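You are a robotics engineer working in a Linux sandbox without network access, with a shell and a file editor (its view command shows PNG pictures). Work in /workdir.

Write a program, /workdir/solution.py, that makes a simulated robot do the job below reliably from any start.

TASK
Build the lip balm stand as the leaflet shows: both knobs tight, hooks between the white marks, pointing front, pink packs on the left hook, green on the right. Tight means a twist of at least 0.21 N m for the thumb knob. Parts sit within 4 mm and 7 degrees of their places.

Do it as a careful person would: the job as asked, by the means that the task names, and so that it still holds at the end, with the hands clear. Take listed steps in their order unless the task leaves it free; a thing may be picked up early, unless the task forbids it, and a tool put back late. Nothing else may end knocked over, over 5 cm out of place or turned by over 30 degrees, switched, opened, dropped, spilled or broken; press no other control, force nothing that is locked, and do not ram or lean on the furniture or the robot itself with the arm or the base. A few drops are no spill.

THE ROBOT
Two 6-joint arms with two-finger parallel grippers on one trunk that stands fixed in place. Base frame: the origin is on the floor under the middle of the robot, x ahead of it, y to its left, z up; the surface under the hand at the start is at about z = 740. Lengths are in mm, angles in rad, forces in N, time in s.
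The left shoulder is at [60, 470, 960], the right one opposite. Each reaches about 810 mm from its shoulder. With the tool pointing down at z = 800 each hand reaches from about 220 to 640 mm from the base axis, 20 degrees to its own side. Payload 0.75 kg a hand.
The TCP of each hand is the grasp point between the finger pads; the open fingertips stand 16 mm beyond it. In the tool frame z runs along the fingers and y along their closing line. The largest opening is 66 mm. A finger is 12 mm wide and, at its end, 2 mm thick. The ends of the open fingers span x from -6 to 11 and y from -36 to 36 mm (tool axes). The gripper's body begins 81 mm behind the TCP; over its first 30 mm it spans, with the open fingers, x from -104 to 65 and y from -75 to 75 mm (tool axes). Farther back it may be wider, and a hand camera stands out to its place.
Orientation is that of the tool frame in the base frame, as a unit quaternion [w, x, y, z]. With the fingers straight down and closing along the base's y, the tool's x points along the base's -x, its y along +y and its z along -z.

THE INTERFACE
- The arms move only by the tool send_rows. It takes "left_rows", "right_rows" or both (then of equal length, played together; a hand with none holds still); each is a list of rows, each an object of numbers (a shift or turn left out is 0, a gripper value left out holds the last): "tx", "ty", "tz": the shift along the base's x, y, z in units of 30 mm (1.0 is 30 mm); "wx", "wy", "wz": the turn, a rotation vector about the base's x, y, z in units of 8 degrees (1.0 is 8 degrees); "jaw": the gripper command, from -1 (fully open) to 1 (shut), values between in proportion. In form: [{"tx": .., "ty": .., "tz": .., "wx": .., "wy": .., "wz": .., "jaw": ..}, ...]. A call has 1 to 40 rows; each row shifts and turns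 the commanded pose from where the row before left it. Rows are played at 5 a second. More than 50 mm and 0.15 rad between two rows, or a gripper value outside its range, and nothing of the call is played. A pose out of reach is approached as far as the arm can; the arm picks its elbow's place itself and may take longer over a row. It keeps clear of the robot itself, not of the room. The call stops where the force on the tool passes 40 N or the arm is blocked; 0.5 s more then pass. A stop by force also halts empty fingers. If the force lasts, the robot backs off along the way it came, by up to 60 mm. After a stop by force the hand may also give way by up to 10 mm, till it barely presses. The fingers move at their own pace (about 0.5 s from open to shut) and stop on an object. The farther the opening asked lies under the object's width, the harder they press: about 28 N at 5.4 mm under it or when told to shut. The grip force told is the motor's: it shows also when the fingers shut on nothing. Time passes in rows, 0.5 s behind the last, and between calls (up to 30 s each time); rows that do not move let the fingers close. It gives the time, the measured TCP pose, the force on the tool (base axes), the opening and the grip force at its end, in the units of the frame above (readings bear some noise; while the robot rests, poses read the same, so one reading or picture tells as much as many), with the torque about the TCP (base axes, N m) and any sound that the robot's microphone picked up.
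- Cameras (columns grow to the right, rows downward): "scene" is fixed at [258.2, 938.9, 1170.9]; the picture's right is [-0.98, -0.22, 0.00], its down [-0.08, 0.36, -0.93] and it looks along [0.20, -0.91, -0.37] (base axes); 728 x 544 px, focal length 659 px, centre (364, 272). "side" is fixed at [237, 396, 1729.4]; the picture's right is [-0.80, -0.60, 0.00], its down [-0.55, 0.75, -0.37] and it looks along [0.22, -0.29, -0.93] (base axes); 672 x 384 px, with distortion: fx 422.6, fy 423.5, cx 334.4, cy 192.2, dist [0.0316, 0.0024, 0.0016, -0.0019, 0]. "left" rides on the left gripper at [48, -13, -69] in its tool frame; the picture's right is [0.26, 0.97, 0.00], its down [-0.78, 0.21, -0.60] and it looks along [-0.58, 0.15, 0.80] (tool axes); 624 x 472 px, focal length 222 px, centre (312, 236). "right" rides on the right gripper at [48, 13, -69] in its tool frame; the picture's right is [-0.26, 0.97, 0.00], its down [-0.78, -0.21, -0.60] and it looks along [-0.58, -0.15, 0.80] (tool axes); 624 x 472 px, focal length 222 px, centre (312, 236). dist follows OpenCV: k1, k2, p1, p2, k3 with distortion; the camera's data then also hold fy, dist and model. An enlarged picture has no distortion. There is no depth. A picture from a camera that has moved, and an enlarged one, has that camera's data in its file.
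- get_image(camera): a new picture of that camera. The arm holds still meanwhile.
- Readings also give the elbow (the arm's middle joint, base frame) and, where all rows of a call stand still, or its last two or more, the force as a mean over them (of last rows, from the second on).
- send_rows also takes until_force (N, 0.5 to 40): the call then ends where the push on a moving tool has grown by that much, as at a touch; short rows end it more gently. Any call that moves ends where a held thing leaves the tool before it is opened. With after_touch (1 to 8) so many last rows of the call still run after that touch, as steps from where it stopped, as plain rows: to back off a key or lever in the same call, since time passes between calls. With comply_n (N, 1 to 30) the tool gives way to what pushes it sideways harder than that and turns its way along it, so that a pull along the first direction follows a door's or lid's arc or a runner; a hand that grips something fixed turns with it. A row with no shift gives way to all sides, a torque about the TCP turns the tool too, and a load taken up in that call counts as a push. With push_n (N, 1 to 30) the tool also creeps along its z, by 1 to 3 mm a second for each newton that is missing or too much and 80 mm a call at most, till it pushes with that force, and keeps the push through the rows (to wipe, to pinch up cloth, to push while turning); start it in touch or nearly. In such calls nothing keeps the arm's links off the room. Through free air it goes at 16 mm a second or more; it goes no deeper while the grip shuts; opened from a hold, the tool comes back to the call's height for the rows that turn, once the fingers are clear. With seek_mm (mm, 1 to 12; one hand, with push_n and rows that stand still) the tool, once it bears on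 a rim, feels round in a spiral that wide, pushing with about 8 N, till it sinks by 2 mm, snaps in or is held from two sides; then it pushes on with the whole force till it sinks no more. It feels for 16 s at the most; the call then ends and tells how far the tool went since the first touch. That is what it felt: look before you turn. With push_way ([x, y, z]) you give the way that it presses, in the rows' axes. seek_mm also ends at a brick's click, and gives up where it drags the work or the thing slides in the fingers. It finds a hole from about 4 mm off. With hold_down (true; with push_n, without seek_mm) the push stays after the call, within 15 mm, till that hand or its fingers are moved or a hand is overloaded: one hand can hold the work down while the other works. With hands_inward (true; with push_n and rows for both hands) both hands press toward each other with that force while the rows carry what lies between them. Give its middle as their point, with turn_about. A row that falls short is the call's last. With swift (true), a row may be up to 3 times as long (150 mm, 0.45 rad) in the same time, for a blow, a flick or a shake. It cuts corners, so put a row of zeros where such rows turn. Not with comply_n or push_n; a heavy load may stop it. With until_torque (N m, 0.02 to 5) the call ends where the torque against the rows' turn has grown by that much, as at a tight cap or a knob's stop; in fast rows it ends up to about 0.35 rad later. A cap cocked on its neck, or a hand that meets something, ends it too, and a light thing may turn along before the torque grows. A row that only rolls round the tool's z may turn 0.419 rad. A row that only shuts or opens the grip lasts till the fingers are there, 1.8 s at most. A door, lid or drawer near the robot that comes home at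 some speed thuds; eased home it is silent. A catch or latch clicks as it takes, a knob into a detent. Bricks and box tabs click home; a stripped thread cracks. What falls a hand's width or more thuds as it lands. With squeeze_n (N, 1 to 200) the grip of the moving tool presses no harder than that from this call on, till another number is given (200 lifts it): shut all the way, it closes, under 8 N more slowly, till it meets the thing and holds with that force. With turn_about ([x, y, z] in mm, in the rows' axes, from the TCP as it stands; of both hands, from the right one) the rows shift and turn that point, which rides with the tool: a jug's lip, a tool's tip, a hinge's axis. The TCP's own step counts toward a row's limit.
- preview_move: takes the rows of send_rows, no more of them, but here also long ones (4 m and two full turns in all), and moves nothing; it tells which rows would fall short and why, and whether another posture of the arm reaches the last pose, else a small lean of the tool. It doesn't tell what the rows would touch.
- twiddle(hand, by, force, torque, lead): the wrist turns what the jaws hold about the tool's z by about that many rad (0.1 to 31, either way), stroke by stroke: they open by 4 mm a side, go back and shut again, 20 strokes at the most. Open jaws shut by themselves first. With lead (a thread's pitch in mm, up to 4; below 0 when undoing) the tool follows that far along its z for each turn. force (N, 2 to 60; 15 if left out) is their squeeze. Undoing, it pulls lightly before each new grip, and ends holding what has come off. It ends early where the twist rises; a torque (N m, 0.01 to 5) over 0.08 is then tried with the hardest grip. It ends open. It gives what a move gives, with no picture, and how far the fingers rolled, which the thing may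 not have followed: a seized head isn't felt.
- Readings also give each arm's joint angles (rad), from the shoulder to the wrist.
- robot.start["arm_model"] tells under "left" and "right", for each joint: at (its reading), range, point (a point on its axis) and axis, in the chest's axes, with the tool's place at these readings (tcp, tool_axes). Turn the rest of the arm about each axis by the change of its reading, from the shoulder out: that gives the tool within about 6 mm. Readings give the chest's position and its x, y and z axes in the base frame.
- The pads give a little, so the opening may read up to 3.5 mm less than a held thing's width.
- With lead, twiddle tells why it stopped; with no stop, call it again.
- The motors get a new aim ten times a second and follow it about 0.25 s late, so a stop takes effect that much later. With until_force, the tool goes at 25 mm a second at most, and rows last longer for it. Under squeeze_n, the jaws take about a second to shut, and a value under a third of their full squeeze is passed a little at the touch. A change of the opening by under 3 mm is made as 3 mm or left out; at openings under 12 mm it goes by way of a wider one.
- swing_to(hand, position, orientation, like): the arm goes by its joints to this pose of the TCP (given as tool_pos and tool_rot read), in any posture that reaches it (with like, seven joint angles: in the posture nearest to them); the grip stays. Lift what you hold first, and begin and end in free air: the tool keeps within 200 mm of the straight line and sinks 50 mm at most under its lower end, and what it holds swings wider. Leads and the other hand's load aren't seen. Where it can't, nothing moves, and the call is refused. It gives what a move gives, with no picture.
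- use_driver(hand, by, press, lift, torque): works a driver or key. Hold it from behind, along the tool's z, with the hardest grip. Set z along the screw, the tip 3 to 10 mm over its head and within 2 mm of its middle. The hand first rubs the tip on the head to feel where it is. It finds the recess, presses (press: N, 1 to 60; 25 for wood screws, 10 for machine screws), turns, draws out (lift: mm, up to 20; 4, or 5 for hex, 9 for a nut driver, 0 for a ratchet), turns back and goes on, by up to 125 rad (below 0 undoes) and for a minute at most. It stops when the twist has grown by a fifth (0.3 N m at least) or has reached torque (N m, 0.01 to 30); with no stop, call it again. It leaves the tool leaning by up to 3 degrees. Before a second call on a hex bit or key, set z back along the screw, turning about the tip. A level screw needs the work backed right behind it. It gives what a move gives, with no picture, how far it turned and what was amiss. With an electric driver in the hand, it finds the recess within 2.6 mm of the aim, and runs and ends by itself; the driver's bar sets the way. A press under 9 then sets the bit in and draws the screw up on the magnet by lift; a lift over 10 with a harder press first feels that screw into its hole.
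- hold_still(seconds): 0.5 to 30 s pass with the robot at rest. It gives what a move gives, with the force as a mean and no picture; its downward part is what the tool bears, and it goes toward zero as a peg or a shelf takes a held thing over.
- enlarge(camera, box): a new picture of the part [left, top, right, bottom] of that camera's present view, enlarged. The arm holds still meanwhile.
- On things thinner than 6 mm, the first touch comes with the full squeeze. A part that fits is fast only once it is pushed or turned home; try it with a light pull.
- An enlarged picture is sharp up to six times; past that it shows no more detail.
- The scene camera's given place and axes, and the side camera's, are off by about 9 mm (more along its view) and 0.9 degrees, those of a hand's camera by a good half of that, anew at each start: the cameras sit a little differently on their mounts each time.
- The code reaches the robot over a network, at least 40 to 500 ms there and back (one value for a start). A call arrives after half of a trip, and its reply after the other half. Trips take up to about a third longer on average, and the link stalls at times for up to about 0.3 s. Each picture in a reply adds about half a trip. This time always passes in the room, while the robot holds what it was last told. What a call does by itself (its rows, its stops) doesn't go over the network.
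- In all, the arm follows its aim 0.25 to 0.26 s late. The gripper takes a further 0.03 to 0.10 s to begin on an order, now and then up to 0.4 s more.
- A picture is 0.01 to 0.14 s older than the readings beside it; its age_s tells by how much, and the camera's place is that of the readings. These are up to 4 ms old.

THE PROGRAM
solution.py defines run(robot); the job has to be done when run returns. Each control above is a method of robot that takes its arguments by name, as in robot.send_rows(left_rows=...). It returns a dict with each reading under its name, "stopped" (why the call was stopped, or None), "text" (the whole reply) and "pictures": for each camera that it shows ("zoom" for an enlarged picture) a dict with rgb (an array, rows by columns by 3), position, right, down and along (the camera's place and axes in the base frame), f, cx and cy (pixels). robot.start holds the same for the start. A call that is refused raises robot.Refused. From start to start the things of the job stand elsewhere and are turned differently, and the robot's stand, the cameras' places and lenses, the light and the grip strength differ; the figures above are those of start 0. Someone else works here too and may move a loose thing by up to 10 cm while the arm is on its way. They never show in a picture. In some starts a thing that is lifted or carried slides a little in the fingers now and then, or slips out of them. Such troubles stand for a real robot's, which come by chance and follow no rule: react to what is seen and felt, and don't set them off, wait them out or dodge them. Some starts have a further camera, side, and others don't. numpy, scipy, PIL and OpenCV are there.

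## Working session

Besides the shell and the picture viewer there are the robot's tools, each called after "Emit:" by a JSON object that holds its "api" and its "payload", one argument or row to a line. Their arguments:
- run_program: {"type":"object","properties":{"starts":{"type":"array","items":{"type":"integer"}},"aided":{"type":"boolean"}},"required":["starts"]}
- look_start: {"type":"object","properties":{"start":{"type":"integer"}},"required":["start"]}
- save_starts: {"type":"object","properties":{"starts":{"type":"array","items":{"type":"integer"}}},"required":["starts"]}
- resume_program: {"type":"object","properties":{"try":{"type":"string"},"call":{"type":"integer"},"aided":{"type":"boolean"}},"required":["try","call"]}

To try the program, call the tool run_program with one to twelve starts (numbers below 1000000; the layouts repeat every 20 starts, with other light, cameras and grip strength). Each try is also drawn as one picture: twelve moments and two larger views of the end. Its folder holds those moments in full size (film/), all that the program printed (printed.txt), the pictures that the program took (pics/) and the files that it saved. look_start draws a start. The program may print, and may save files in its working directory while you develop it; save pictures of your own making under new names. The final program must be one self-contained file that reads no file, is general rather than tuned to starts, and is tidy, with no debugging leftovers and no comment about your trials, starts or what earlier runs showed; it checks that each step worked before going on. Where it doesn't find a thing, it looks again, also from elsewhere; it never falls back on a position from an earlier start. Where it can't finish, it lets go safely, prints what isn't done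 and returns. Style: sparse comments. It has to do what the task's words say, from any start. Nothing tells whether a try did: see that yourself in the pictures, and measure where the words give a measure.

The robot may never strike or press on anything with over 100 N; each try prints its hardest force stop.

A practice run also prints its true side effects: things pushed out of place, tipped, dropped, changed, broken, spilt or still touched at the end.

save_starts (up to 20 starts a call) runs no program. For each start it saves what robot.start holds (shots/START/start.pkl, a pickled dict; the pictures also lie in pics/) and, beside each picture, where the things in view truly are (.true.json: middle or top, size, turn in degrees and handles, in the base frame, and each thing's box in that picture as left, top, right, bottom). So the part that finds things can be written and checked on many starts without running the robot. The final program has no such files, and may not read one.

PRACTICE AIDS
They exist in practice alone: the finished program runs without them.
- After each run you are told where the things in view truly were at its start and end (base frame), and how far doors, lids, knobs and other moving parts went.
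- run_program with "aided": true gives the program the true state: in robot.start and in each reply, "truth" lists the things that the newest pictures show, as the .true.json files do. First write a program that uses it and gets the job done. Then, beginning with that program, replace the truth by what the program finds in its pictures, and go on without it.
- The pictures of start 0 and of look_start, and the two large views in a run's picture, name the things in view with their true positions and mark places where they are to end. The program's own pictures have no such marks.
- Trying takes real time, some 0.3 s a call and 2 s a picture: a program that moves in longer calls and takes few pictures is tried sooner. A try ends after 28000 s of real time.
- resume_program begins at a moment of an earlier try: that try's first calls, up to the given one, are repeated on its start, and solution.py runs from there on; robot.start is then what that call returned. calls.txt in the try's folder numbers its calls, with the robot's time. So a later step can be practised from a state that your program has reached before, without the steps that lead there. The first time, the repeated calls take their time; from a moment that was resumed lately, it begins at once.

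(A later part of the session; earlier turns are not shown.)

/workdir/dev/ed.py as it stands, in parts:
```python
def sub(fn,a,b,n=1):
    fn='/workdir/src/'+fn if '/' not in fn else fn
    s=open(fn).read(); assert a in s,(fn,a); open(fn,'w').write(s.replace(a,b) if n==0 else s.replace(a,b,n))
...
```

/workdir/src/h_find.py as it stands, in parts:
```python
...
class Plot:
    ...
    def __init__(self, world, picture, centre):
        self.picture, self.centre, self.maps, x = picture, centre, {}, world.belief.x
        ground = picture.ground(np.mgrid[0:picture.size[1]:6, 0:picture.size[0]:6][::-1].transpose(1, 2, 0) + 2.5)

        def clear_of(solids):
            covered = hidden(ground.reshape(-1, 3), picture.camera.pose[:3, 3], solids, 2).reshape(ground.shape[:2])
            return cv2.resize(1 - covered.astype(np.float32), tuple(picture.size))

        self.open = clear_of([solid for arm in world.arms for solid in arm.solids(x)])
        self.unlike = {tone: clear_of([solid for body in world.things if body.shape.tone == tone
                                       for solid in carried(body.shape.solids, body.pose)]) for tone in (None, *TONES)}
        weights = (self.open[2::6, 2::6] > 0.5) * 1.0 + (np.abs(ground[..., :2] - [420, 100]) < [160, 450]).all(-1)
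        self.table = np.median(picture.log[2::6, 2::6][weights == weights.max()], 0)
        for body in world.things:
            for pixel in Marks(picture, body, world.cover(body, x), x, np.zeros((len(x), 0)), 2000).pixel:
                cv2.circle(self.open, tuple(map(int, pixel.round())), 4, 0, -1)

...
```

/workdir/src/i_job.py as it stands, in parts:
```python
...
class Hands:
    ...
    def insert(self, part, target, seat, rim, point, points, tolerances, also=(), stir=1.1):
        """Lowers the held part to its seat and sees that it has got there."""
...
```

```bash
cd /workdir && python3 - <<'E'
import sys; sys.path.insert(0,'dev')
from ed import *
sub('src/h_find.py',"np.mgrid[0:picture.size[1]:6, 0:picture.size[0]:6][::-1].transpose(1, 2, 0) + 2.5","np.mgrid[2:picture.size[1]:6, 2:picture.size[0]:6][::-1].transpose(1, 2, 0) + 0.5")
E
cat dev/ed.py; cat src/f_world.py; cat src/d_vision.py
```

```text
def sub(fn,a,b,n=1):
    fn='/workdir/src/'+fn if '/' not in fn else fn
    s=open(fn).read(); assert a in s,(fn,a); open(fn,'w').write(s.replace(a,b) if n==0 else s.replace(a,b,n))
def span(fn,a,b,new):
    """replace from the start of a up to (not including) b; b=None means the end"""
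    fn='/workdir/src/'+fn if '/' not in fn else fn
    s=open(fn).read(); i=s.index(a); j=s.index(b,i+1) if b else len(s); open(fn,'w').write(s[:i]+new+s[j:])
from e_arm import *

# ---------------------------------------------------------------- the world and looking at it

BACK, LIFT = shift(0, 0, -45), shift(0, 0, 45)
LYING = np.array([1, 1, 0.05, 0.0004, 0.0004, 0.015])
IN_HAND = np.array([1.5, 0.5, 2.5, 0.025, 0.05, 0.025])
SLIP = np.array([2.5, 0.2, 2.5, 0.008, 0.08, 0.008])
TRUNK, LOADED = (shift(0, 0, TABLE), np.array([170, 800, 90])), np.array([75, 150, 120])
UNSEEN = [(shift(0, 0, TABLE), np.array([900, 900, 145])), (shift(800, 0, TABLE), np.array([190, 900, 330])),
          (shift(500, 850, TABLE), np.array([300, 230, 230]))]


def outline(*bodies):
    return np.concatenate([apply(body.pose, body.shape.corners) for body in bodies])


def around(point, size):
    return point + size * CUBE


def tolerance(across, up, tilt, turn):
    return [across, across, up, tilt * DEG, tilt * DEG, turn * DEG]


class World:
    """The arms, the things that have been located and those that are lost."""

    def __init__(self, robot):
        self.robot, self.belief, self.things = robot, Belief(), []
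        self.arms = [Arm(self, hand) for hand in HANDS]
        self.scene = Camera(self.belief, robot.start, "scene")
        self.cameras = [self.scene] + [arm.camera for arm in self.arms]
        self.fingers = [Body(self.belief, kind) for kind in ("fingera", "fingerb")]
        self.lost = [Body(self.belief, kind) for kind in NAMES for _ in range(1 + (kind in ("knob", "post", "hook", *PACKS)))]
        self.stocked, self.surprises, self.random = False, 0, np.random.default_rng(0)

    def call(self, name, **arguments):
        try:
            reply = getattr(self.robot, name)(**arguments)
        except self.robot.Refused as refusal:
            for arm in self.arms:
                arm.resume()
            raise Trouble(str(refusal))
        if "left_joint angles" in reply:
            for arm in self.arms:
                arm.read(reply)
        return reply

    def other(self, arm):
        return self.arms[arm is self.arms[0]]

    def nearest(self, point):
        """The empty hand that is best placed to look at this point."""
        return min(self.arms, key=lambda arm: norm(arm.chain.shoulder - point) + 1e4 * bool(arm.load))

    def all(self, *kinds):
        return [body for body in self.things if body.kind in kinds]

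    def members(self, body):
        """The body and all that it carries."""
        return [body] + [member for thing in self.things if thing.parent is body for member in self.members(thing)]

    def admit(self, body):
        self.lost.remove(body)
        self.things.append(body)

    def forget(self, body):
        """The foot and the block only ever slide, and take along what they carry."""
        for member in [body] if body.kind in ("foot", "block") else self.members(body):
            self.things.remove(member)
            self.lost.append(member)

    # ---- keeping clear

    def room(self):
        """What is to be kept clear of besides the parts: the leaning leaflets, the things beyond the rack and the shirts."""
        if len(self.all(*LARGE)) < 3:
            return [TRUNK, *UNSEEN]
        rack = self.all("rack")[0].pose[:3, 3]
        leaflets = shift(rack[0] + 172, rack[1], TABLE) @ spin(30 * DEG * Y) @ shift(100, 0, 150)
        return [TRUNK, (leaflets, np.array([100, 560, 170])), (shift(rack + 280 * Y), np.array([300, 220, 220])),
                (shift(450, -680, TABLE), np.array([300, 250, 80]))] + [(self.all("block")[0].pose, LOADED)] * (not self.stocked)

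    def blocks(self, skip=(), room=True):
        out = self.room() if room else []
        for body in self.things:
            if body not in skip and body.parent not in self.arms:
                M = body.pose
                out += [(M @ pose, half) for pose, half in body.shape.blocks]
        return out

    def load_balls(self, arm):
        return moved_balls(arm.load.seat, arm.load.shape.balls) if arm.load else np.zeros((0, 4))

    def clearance(self, arm, width, skip=(), alone=False, load=True):
        """A function that tells how much room the arm has in postures Q."""
        blocks, other = self.blocks(skip), self.other(arm)
        hand = np.r_[arm.hand_balls(width), self.load_balls(arm)[:None if load else 0]]
        far = hand[(hand[:, 2] > -140) & ((np.arange(len(hand)) % 3 == 0) | (hand[:, 3] > 9))]
        others = np.r_[moved_balls(other.pose, other.hand_balls(other.width)), other.limb_balls(other.q)]
        if other.load and other.load not in skip:
            others = np.r_[others, moved_balls(other.pose, self.load_balls(other))]

        def room(Q):
            M, limb = arm.pose_at(Q), arm.limb_balls(Q)
            balls = np.concatenate([moved_balls(M, hand), limb[:, :-2]], 1)
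            least = np.minimum(block_gap(balls, blocks), ball_gap(moved_balls(M, far), limb[:, 1:]) + 30)
            return least if alone else np.minimum(least, ball_gap(balls, others) - 4)
        return room

    def travel(self, arm, goal, width=None):
        """Takes the arm to a posture by a free way; the other arm makes room if it has to."""
        for attempt in range(4):
            room = self.clearance(arm, max(arm.width, width or 0))
            alone = self.clearance(arm, max(arm.width, width or 0), alone=True)(goal[None])[0]
            way = room(goal[None])[0] >= min(alone, 12) - 1 or attempt
            way = route(arm, arm.q, goal, room, 28 if attempt < 2 else 14) if way else None
            if way is None:
                self.park(self.other(arm))
                continue
            if arm.load:
                arm.load.loosen(SLIP)
            if not arm.drive(arm.paced(way, room), width):
                raise Trouble("the %s arm was stopped on its way" % arm.hand)
            arm.learn()
            return
        raise Trouble("no free way for the %s arm" % arm.hand)

    def make_room(self, arm, path):
        """Sends the other arm away if it stands near this path."""
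        other = self.other(arm)
        if ball_gap(arm.balls(path, arm.width), other.balls(other.q, other.width)).min() < 10:
            self.park(other)

    def park(self, arm, loaded=False):
        """Takes a hand up and aside; one that holds a part stays, unless told otherwise."""
        rest = arm.solve(facing(-Z, Y, [270, -arm.side * 350, 1090]))
        if arm.load and not loaded or np.abs(arm.q - rest).max() < 0.15:
            return
        for margin in (28, 8, 8):
            room = self.clearance(arm, arm.width)
            way = route(arm, arm.q, rest, room, margin)
            if way is not None and arm.drive(arm.paced(way, room)):
                return
            self.shy(arm)
        raise Trouble("the %s arm can't withdraw" % arm.hand)

    def shy(self, arm):
        """Makes the short move that gains the most room."""
        ends = np.clip(arm.q + self.random.normal(0, 0.1, (200, 6)), arm.chain.low, arm.chain.high)
        ways = np.linspace(arm.q, ends, 9, axis=1)[:, 1:]
        room = self.clearance(arm, arm.width)(ways.reshape(-1, 6)).reshape(len(ways), -1)
        arm.drive(ways[np.argmax(np.minimum(room, 25).sum(1) + 20 * room.min(1))])

    def retreat(self, arm):
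        """Draws the open hand back along its fingers, as far as the arm reaches."""
        path = np.r_[[arm.q], arm.solve(np.array(between(arm.pose, arm.pose @ BACK, 7)))]
        reached = max([k for k in range(2, len(path) + 1) if arm.chain.follows(path[:k])], default=1)
        if reached > 1:
            self.make_room(arm, path[1:reached])
            arm.drive(path[1:reached])
        if reached < 5:
            self.shy(arm)

    # ---- looking

    def cover(self, body, x):
        out = [solid for arm in self.arms for solid in arm.solids(x)]
        for thing in self.things:
            if thing is not body:
                out += carried(thing.shape.solids, thing.state(x)[0] if thing.parent else nudge(thing.local, x[thing.part]))
        return out

    def snap(self, camera, points, margin=15.0):
        box, lens = camera.lens.framing(points, margin)
        if lens.f > 1.1 * camera.lens.f:
            return Picture(self.call("enlarge", camera=camera.name, box=[int(v) for v in box])["pictures"]["zoom"], camera)
        return Picture(self.call("get_image", camera=camera.name)["pictures"][camera.name], camera)

    def fit(self, picture, body):
        """Matches the body in the picture; gives a vote, from -1 to 1, on its being there."""
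        match, held = Match(self.belief, [(picture, body)], self.cover).run(), body.parent in self.arms
        if match.count < 14:
            return 0
        surprise = match.quality < 0.5 and not (held and picture.camera.parent is body.parent)
        self.surprises += surprise
        # A long thing that has slid along itself still fits fairly well.
        for times, enough in ((2.5, 0.8 if held and body.kind in ("post", "bar") else 0.56), (6, 0.5)):
            if match.quality < enough:
                kept = self.belief.P.copy()
                body.loosen(np.minimum(times * (SLIP if held else body.sigmas), np.repeat([15, 0.25], 3)))
                picture.camera.distrust(0.4 * surprise)
                wide = Match(self.belief, [(picture, body)], self.cover).run()
                better = wide.quality > max(0.56, match.quality + 0.08) and wide.count >= 0.6 * match.count and wide.telling()
                if better and (match.quality < 0.48 or wide.apart(match.x) > 1.2):
                    match = wide
                else:
                    self.belief.P = kept
        if match.quality < 0.48:
            return -min(1, match.count / 100)
        if not match.telling():
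            return 0
        match.accept()
        return min(1, match.count / 100)

    def gauge_fingers(self, arm):
        """Finds where the hand's camera sits from the fingers that it sees."""
        for width in (36, 64):
            arm.grip(width)
            picture = self.snap(arm.camera, apply(arm.pose, [[0, -width / 2, 10], [0, width / 2, 10], [0, 0, -15]]), 22)
            for finger, side in zip(self.fingers, (-1, 1)):
                finger.place(arm, shift(0, side * arm.width / 2, 0), [0.2, 0.4, 0.2, 0.001, 0.001, 0.001])
            match = Match(self.belief, [(picture, finger) for finger in self.fingers], lambda body, x: []).run()
            if match.quality > 0.5:
                match.accept()

    def doubt(self, a, b, point, tolerances):
        """The derivative by the state of how a lies against b at point, in units of the tolerances."""
        (A, Ja), (B, Jb) = a.state(self.belief.x), b.state(self.belief.x)
        J = (lever(point - A[:3, 3]) @ Ja - lever(point - B[:3, 3]) @ Jb) / np.array(tolerances)[:, None]
        return J

    def promise(self, lens, bodies, J):
        """The doubt that a picture through this lens would leave."""
        match = Match(self.belief, [(lens, body) for body in bodies], self.cover)
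        information = np.eye(len(match.z))
        for m in match.sample(match.z):
            if len(m.edge) >= 14:
                information += (m.across.T * (0.6 * m.credit / m.sigma ** 2)) @ m.across
        gain = J @ match.basis
        return np.trace(J @ self.belief.P @ J.T - gain @ (np.eye(len(match.z)) - np.linalg.inv(information)) @ gain.T)

    def viewpoints(self, arm, points, tried, count=14, steep=(0.05, 1.2)):
        """Free postures from which the arm's camera sees most of these points."""
        n, centre = 1500, points.mean(0)
        azimuth, rise = self.random.uniform(0, 2 * np.pi, n), self.random.uniform(*steep, n)
        ways = np.c_[np.cos(azimuth) * np.cos(rise), np.sin(azimuth) * np.cos(rise), np.sin(rise)]
        near = max(170, 1.5 * norm(points - centre).max())
        distance = self.random.uniform(near, near + 230, n)
        eyes = centre + ways * distance[:, None]
        down = unit(np.cross(ways, self.random.normal(size=(n, 3))))
        C = np.tile(np.eye(4), (n, 1, 1))
        C[:, :3] = np.stack([np.cross(down, -ways), down, -ways, eyes], -1)
        Q = arm.solve(C @ spin(-0.4 * X) @ inverse(arm.camera.seat))
        fresh = np.min([1 - ways @ unit(eye - centre) for eye in tried] + [np.ones(n)], 0) > 0.04
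        order = np.flatnonzero((arm.chain.slack(Q) > 0.12) & fresh)[:160]
        other = self.other(arm)
        if len(order):
            order = order[self.clearance(arm, arm.width)(Q[order]) > 25]
        if len(order):
            swept = other.balls(np.array([other.q, *other.ahead]), other.width)[:, ::2].reshape(-1, 4)
            order = order[ball_gap(arm.balls(Q[order], arm.width)[:, ::2], swept) > 25]
        solids = other.solids(self.belief.x) + [s for b in self.all("rack") for s in carried(b.shape.solids, b.pose)]
        fingers, cost, chosen = carried(arm.finger_solids(), inverse(arm.camera.seat)), [], []
        for k in order:
            seen = apply(spin(0.4 * X) @ inverse(C[k]), points)
            unseen = hidden(points, eyes[k], solids) | hidden(seen, 0 * Z, fingers) | ~arm.camera.lens.inside(seen)
            cost.append(1.5 * unseen.mean() + distance[k] / 900 + np.abs(Q[k] - arm.q).max() / 12)
        for k in order[np.argsort(cost)]:
            if len(chosen) < count and all(ways[k] @ ways[j] < 0.96 for j in chosen):
                chosen.append(k)
        return Q[chosen]

    def best_view(self, arm, bodies, points, J, tried, **options):
        now, scores = arm.q, []
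        candidates = self.viewpoints(arm, points, tried, **options)
        for arm.q in candidates:
            left = self.promise(arm.camera.lens.framing(points, 15)[1], bodies, J)
            scores.append(np.log(left) + 0.08 * np.abs(arm.q - now).max())
        arm.q = now
        return candidates[np.argmin(scores)] if scores else None

    def survey(self, a, b, points, tolerances, watcher, moves=3, also=()):
        """Looks, and moves the watcher to look again, till it is known how a lies against b."""
        bodies = [body for body in (*also, b, a) if body not in self.arms]
        cameras, tried, votes = list(self.cameras), [], {body: [] for body in bodies}

        def against(body):
            return -sum(vote for vote in votes[body] if vote < 0)

        def there(body):
            return 2 * sum(vote for vote in votes[body] if vote > 0) > max(0, against(body) - 0.5)

        for move in range(moves + 1):
            J = self.doubt(a, b, points.mean(0), tolerances)
            while cameras:
                now = np.trace(J @ self.belief.P @ J.T)
                left = [self.promise(camera.lens.framing(points, 15)[1], bodies, J) for camera in cameras]
< truncated lines 297-397 >
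...shape[1::-1]))

    def distrust(self, share):
        """Takes back some of what has been learnt about where this camera is."""
        if self.parent:
            self.belief.P[self.parent.offsets, self.parent.offsets] += np.diag(np.square(share * OFFSETS))
        else:
            self.loosen(share * self.sigmas)


# ---------------------------------------------------------------- matching outlines in pictures

TONES = {"dark": unit([1, 1, 1]), "red": unit([-2, 1, 1]), "pink": unit([-1, 1.3, -0.3]),
         "green": unit([1.3, -1, -0.3]), "wood": unit([-1, 0, 1])}


class Lens:
    """How a camera maps points to pixels."""

    def __init__(self, camera, f, centre, size):
        self.camera, self.f, self.centre, self.size = camera, f, centre, size

    def pixel(self, points):
        return points[..., :2] / np.maximum(points[..., 2:], 1e-3) * self.f + self.centre

    def inside(self, points, border=3):
        x = self.pixel(points)
        return (points[..., 2] > 15) & (x > border).all(-1) & (x < self.size - 1 - border).all(-1)

    def ground(self, pixels):
        """Where these pixels' rays meet the table."""
        C = self.camera.pose
        rays = (pixels - self.centre) / self.f @ C[:3, :2].T + C[:3, 2]
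        return C[:3, 3] + rays * (C[2, 3] - TABLE) / np.maximum(-rays[..., 2:], 0.05)

    def framing(self, points, margin):
        """The box that holds these points and margin mm round them, and the lens of its enlargement."""
        points = apply(inverse(self.camera.pose), points)
        x, scale = self.pixel(points), self.f / max(points[:, 2].mean(), 30)
        low, high = (np.clip(v, 0, self.size) for v in (x.min(0) - margin * scale, x.max(0) + margin * scale))
        share = min(1, max(*((high - low) / self.size), 1 / 6, 0.15 * scale))
        half = share * self.size / 2
        low = np.clip((low + high) / 2 - half, 0, self.size - 2 * half)
        return np.r_[low, low + 2 * half].round(), Lens(self.camera, self.f / share, (self.centre - low) / share, self.size)


class Picture(Lens):
    def __init__(self, data, camera):
        self.rgb = data["rgb"]
        super().__init__(camera, data["f"], np.array([data["cx"], data["cy"]]) - 0.5, np.array(self.rgb.shape[1::-1]))
        self.log = np.log(cv2.GaussianBlur(self.rgb.astype(np.float32), (0, 0), 0.7) + 14)
        grey = self.log.mean(2)
        self.grain = float(np.median(np.abs(grey[:, 2:] - grey[:, :-2]))) + 1e-3
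        self.maps = {}

    def edge_maps(self, tone, reach):
        if (tone, reach) not in self.maps:
            shrink = 1 if reach < 4 else 2 if reach < 12 else 3
            image = cv2.resize(self.log, None, fx=1 / shrink, fy=1 / shrink, interpolation=cv2.INTER_AREA)
            self.maps[tone, reach] = edge_maps(image, tone, round(reach / shrink), 2 * self.grain / shrink), shrink
        return self.maps[tone, reach]

    def crossings(self, marks, reach, tone):
        """Places and strengths of the edges that cross each mark's normal within reach pixels."""
        steps, normal = np.arange(-reach - 1, reach + 2), marks.normal
        line = marks.pixel[:, None] + steps[:, None] * normal[:, None]
        total = 0
        for side in (-2.4, -1.2, 0, 1.2, 2.4):
            at = (line + side * normal[:, None, ::-1] * [-1, 1]).astype(np.float32)
            total = total + cv2.remap(self.log, at, None, cv2.INTER_LINEAR, borderMode=cv2.BORDER_REPLICATE)
        slope = (total[:, 2:] - total[:, :-2]) / 5
        size = norm(slope)
        if tone:
            signed, known = slope @ TONES[tone] * marks.polarity[:, None], marks.polarity[:, None] != 0
            if tone == "dark":
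                size = np.where(known & (signed <= 0), 0, size)
            else:
                size = np.where(known, np.maximum(signed, 0) * 1.5, size * 0.6)
        a, b, c = size[:, :-2], size[:, 1:-1], size[:, 2:]
        peak = (b > a) & (b >= c) & (b > 1.6 * self.grain + 0.008)
        place = steps[2:-2] + np.clip(0.5 * (a - c) / np.minimum(a - 2 * b + c, -1e-6), -0.5, 0.5)
        # The logarithm draws an edge toward its dark side.
        place = place + (0.5 * (slope ** 3).sum(2) / ((slope ** 2).sum(2) + 1e-6))[:, 1:-1]
        return place, peak * b / (b + 0.06 + 3 * self.grain)


def edge_maps(image, tone, reach, noise, mask=1):
    """For 16 directions: how clear an edge that faces that way lies within reach pixels."""
    image = cv2.GaussianBlur(image, (0, 0), 0.6)
    gx, gy = cv2.Sobel(image, -1, 1, 0, scale=0.25), cv2.Sobel(image, -1, 0, 1, scale=0.25)
    if tone:
        mix = (TONES[tone] * (1 if tone == "dark" else 2)).astype(np.float32)
        gx, gy = gx @ mix, gy @ mix
    else:
        best = np.argmax(gx * gx + gy * gy, 2)[..., None]
        gx, gy = (np.take_along_axis(g, best, 2)[..., 0] * 1.6 for g in (gx, gy))
    size = np.hypot(gx, gy) + 1e-9
    clear = np.maximum(size - noise, 0) * mask
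    clear /= clear + (0.2 if tone == "dark" else 0.08)
    r, maps = max(1, reach), []
    disc = cv2.getStructuringElement(cv2.MORPH_ELLIPSE, (2 * r + 1, 2 * r + 1))
    for a in np.arange(16 if tone else 8, dtype=np.float32) * np.pi / 8:
        match = (gx * np.cos(a) + gy * np.sin(a)) / size
        near = clear * np.clip(((match if tone else np.abs(match)) - 0.88) / 0.08, 0, 1)
        near = cv2.blur(cv2.dilate(near, disc), (r | 1, r | 1))
        maps.append(near - 0.6 * cv2.blur(near, (8 * r + 9, 8 * r + 9)))
    return np.array(maps if tone else maps + maps)


class Marks:
    """Evenly spread points on the edges of a body that a picture shows, for a state x + basis @ z."""

    def __init__(self, picture, body, solids, x, basis, most=300):
        (C, Jc), (M, Jm) = picture.camera.state(x), body.state(x)
        shape, view = body.shape, inverse(C) @ M
        eye = inverse(view)[:3, 3]
        a, b, out, visible, polarity = shape.lines(eye)
        shown = np.flatnonzero(visible)
        counts = np.maximum(2, (norm(b - a)[shown] / 0.5).astype(int))
        edge, count = np.repeat(shown, counts), np.repeat(counts, counts)
        share = (np.arange(len(edge)) - np.repeat(np.cumsum(counts) - counts, counts) + 0.5) / count
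        points = a[edge] + (b - a)[edge] * share[:, None]
        seen = apply(view, points)
        run = picture.pixel(apply(view, points + (b - a)[edge] / count[:, None])) - picture.pixel(seen)
        length = np.cumsum(np.r_[0, norm(run) * picture.inside(seen)])
        self.step = max(5, length[-1] / most)
        k = np.flatnonzero(np.diff(np.floor(length / self.step + 0.5)))
        k = k[~hidden(points[k], eye, shape.solids, -0.05)]
        k = k[~hidden(apply(M, points[k]), C[:3, 3], solids, 0.3)]
        self.picture, self.body, self.edge, self.share = picture, body, edge[k], share[k]
        self.points, self.pixel = points[k], picture.pixel(seen[k])
        self.normal = unit(run[k, ::-1] * [-1, 1])
        outward = picture.pixel(apply(view, self.points + 0.2 * out[self.edge])) - self.pixel
        self.normal *= np.where((outward * self.normal).sum(1) >= 0, 1, -1)[:, None]
        self.polarity, self.weight = polarity[self.edge], shape.edges[self.edge, 14]
        J = (Jm - lever(M[:3, 3] - C[:3, 3]) @ Jc) @ basis
        arms = self.points @ M[:3, :3].T
        motion = C[:3, :3].T @ (J[:3] + np.cross(J[3:].T, arms[:, None]).transpose(0, 2, 1))
        self.scale = picture.f / seen[k, 2]
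        self.flow = (motion[:, :2] - (seen[k, :2] / seen[k, 2:])[..., None] * motion[:, 2:]) * self.scale[:, None, None]
        self.across = np.einsum("ni,nik->nk", self.normal, self.flow)
        self.sigma = np.hypot(0.35, shape.rough * self.scale)
        group, self.piece = shape.edges[self.edge, 16:].astype(int).T
        fellows = np.bincount(group)[group]
        # The marks on one edge share its errors, so a long edge tells little more than a short one.
        self.credit = self.weight * np.minimum(0.7, (0.9 + fellows * self.step / 500) / fellows)
        self.vote = np.sqrt(self.credit * self.weight)


class Match:
    """Fits bodies' outlines to pictures. pairs holds (picture, body); cover(body, x) gives what may hide it."""

    def __init__(self, belief, pairs, cover):
        self.belief, self.pairs, self.cover, rows = belief, pairs, cover, []
        for picture, body in pairs:
            (C, Jc), (M, Jm) = picture.camera.state(belief.x), body.state(belief.x)
            rows.append((Jm - lever(M[:3, 3] - C[:3, 3]) @ Jc) * np.repeat([1, 100], 3)[:, None])
        J = np.concatenate(rows)
        spread, ways = np.linalg.eigh(J @ belief.P @ J.T)
        self.basis = belief.P @ J.T @ ways[:, spread > 1e-6] / np.sqrt(spread[spread > 1e-6])
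        self.z, self.quality, self.count, self.marks = np.zeros(self.basis.shape[1]), 0.0, 0, []

    def sample(self, z):
        x = self.belief.x + self.basis @ z
        marks = [Marks(picture, body, self.cover(body, x), x, self.basis) for picture, body in self.pairs]
        return [m for m in marks if len(m.edge)]

    def search(self, marks, keep, reach):
        """Tries a grid along the ways in which the outline is free to move most."""
        across, votes = np.concatenate([m.across for m in marks]), np.concatenate([m.vote for m in marks])
        spread, ways = np.linalg.eigh((across.T * votes) @ across / votes.sum())
        sigmas, ways = np.sqrt(np.maximum(spread[::-1], 1e-12)), ways[:, ::-1][:, :5]
        if sigmas[0] * reach < 4:
            return [self.z], max(2.0, sigmas[0] * reach)
        for radius in (2, 3, 4, 6, 8, 11, 15, 20, 28, 40, 56, 80):
            counts = (reach * sigmas[:5] / (0.9 * radius) + 0.35).astype(int)
            if np.prod(2.0 * counts + 1) <= 30000:
                break
        grid = np.stack(np.meshgrid(*[np.arange(-c, c + 1) for c in counts]), -1).reshape(-1, len(counts))
        grid = grid * 0.9 * radius / sigmas[:5]
        grid = grid[norm(grid) <= reach * 1.07].astype(np.float32)
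        score, total = 0, 0
        for m in marks:
            k = np.searchsorted(np.cumsum(m.vote), np.arange(0, m.vote.sum() - 1e-6, votes.sum() / min(110, 2 * len(votes))))
            maps, shrink = m.picture.edge_maps(m.body.shape.tone, radius)
            at = (m.pixel[k, :, None] + 0.5).astype(np.float32) + (m.flow[k] @ ways).astype(np.float32) @ grid.T
            u, v = (np.clip(at[:, i] / shrink, 0, maps.shape[2 - i] - 1).astype(np.int32) for i in (0, 1))
            way = np.round(np.arctan2(*m.normal[k].T[::-1]) * 8 / np.pi).astype(int) + 8 * (m.polarity[k] < 0)
            value, free = maps[way[:, None] % 16, v, u], m.polarity[k] == 0
            if m.body.shape.tone:
                value[free] = 0.5 * np.maximum(value[free], maps[(way[free, None] + 8) % 16, v[free], u[free]])
            score, total = score + value.sum(0), total + len(k)
        score, found = score / total - 0.004 * norm(grid) ** 2, []
        while len(found) < keep and score.max() > -5:
            found.append(grid[score.argmax()])
            score[norm((grid - found[-1]) * sigmas[:5]) < 2 * radius] = -9
        return [ways @ g for g in found], 1.3 * radius + norm(sigmas[5:])

    def settle(self, z, radius, rounds):
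        """Draws the outline to the nearest clear edges, from radius pixels down to a fraction of one."""
        for left in range(rounds, 0, -1):
            marks = self.sample(z)
            if sum(len(m.edge) for m in marks) < 8:
                return None
            found = [m.picture.crossings(m, int(2 * radius + 4), m.body.shape.tone) for m in marks]
            places, strengths = (np.concatenate(f) for f in zip(*found))
            across, sigma, credit, votes = (np.concatenate([getattr(m, name) for m in marks])
                                            for name in ("across", "sigma", "credit", "vote"))
            step, rows = np.zeros_like(z), np.arange(len(places))
            for width in np.geomspace(max(radius, 0.6), max(0.5, radius / 4) if left > 1 else 0.4, 7):
                off = (places - (across @ step)[:, None]) / np.hypot(1.3 * sigma, width)[:, None]
                likely = strengths * np.exp(-0.5 * off * off)
                pick = likely.argmax(1)
                likely, place, strength = likely[rows, pick], places[rows, pick], strengths[rows, pick]
                w = credit * likely / (likely + 0.12) * np.minimum(1, 0.25 + strength) / (sigma ** 2 + 0.09 * width ** 2)
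                information = (across.T * w) @ across + np.eye(len(z))
                step = np.linalg.solve(information, across.T @ (w * place) - z)
            z, radius = z + step, max(1.0, radius / 3)
        miss = place - across @ step
        hits = np.exp(-0.5 * miss ** 2 / (1.7 * sigma ** 2 + 0.25)) * np.minimum(1, 2.5 * strength)
        cuts = np.cumsum([len(m.edge) for m in marks])[:-1]
        for m, *found in zip(marks, *(np.split(v, cuts) for v in (hits, miss, w))):
            m.hits, m.miss, m.trust = found
            m.pixel = m.pixel + m.flow @ step
        pieces = np.concatenate([m.piece + 100 * k for k, m in enumerate(marks)])
        shares = np.bincount(pieces, votes) + 1e-9
        quality = np.exp(np.average(np.log(np.bincount(pieces, votes * hits) / shares + 0.08), weights=shares)) - 0.08
        return dict(z=z, spread=np.linalg.inv(information), quality=quality, marks=marks, count=len(hits))

    def run(self, keep=4, reach=3.2):
        marks = self.sample(self.z)
        self.count = expected = sum(len(m.edge) for m in marks)
        if expected < 8 or not len(self.z):
            return self
        starts, radius = self.search(marks, keep, reach)
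        tries = [t for t in (self.settle(z, radius, 2 if radius < 5 else 3) for z in starts) if t]
        if tries:
            scores = np.array([t["quality"] * min(1, t["count"] / expected / 0.7) ** 0.5 - 0.003 * t["z"] @ t["z"] for t in tries])
            best, odds = tries[scores.argmax()], np.exp((scores - scores.max()) / 0.025)
            vars(self).update(self.settle(best["z"], 1.5, 1) or best)
            rivals = np.array([t["z"] - best["z"] for t in tries])
            self.spread = self.spread + (rivals.T * odds) @ rivals / odds.sum()
        return self

    @property
    def x(self):
        return self.belief.x + self.basis @ self.z

    def apart(self, x):
        """How far, in mm, this match's outline lies from where the state x would have it."""
        m = self.marks[0]
        pixel = m.picture.pixel(apply(inverse(m.picture.camera.state(x)[0]) @ m.body.state(x)[0], m.points))
        return np.percentile(np.abs(((pixel - m.pixel) * m.normal).sum(1)) / m.scale, 95)

    def telling(self):
        """A few edge points fit something or other if they may move far."""
        return self.count >= 14 + 4 * np.clip(self.apart(self.belief.x) - 1, 0, 20)

    def accept(self):
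        sizes, ways = np.linalg.eigh(self.spread)
        basis = self.basis @ ways
        self.belief.x += self.basis @ self.z
        self.belief.P += (basis * (np.minimum(sizes, 1.5) - 1)) @ basis.T
```

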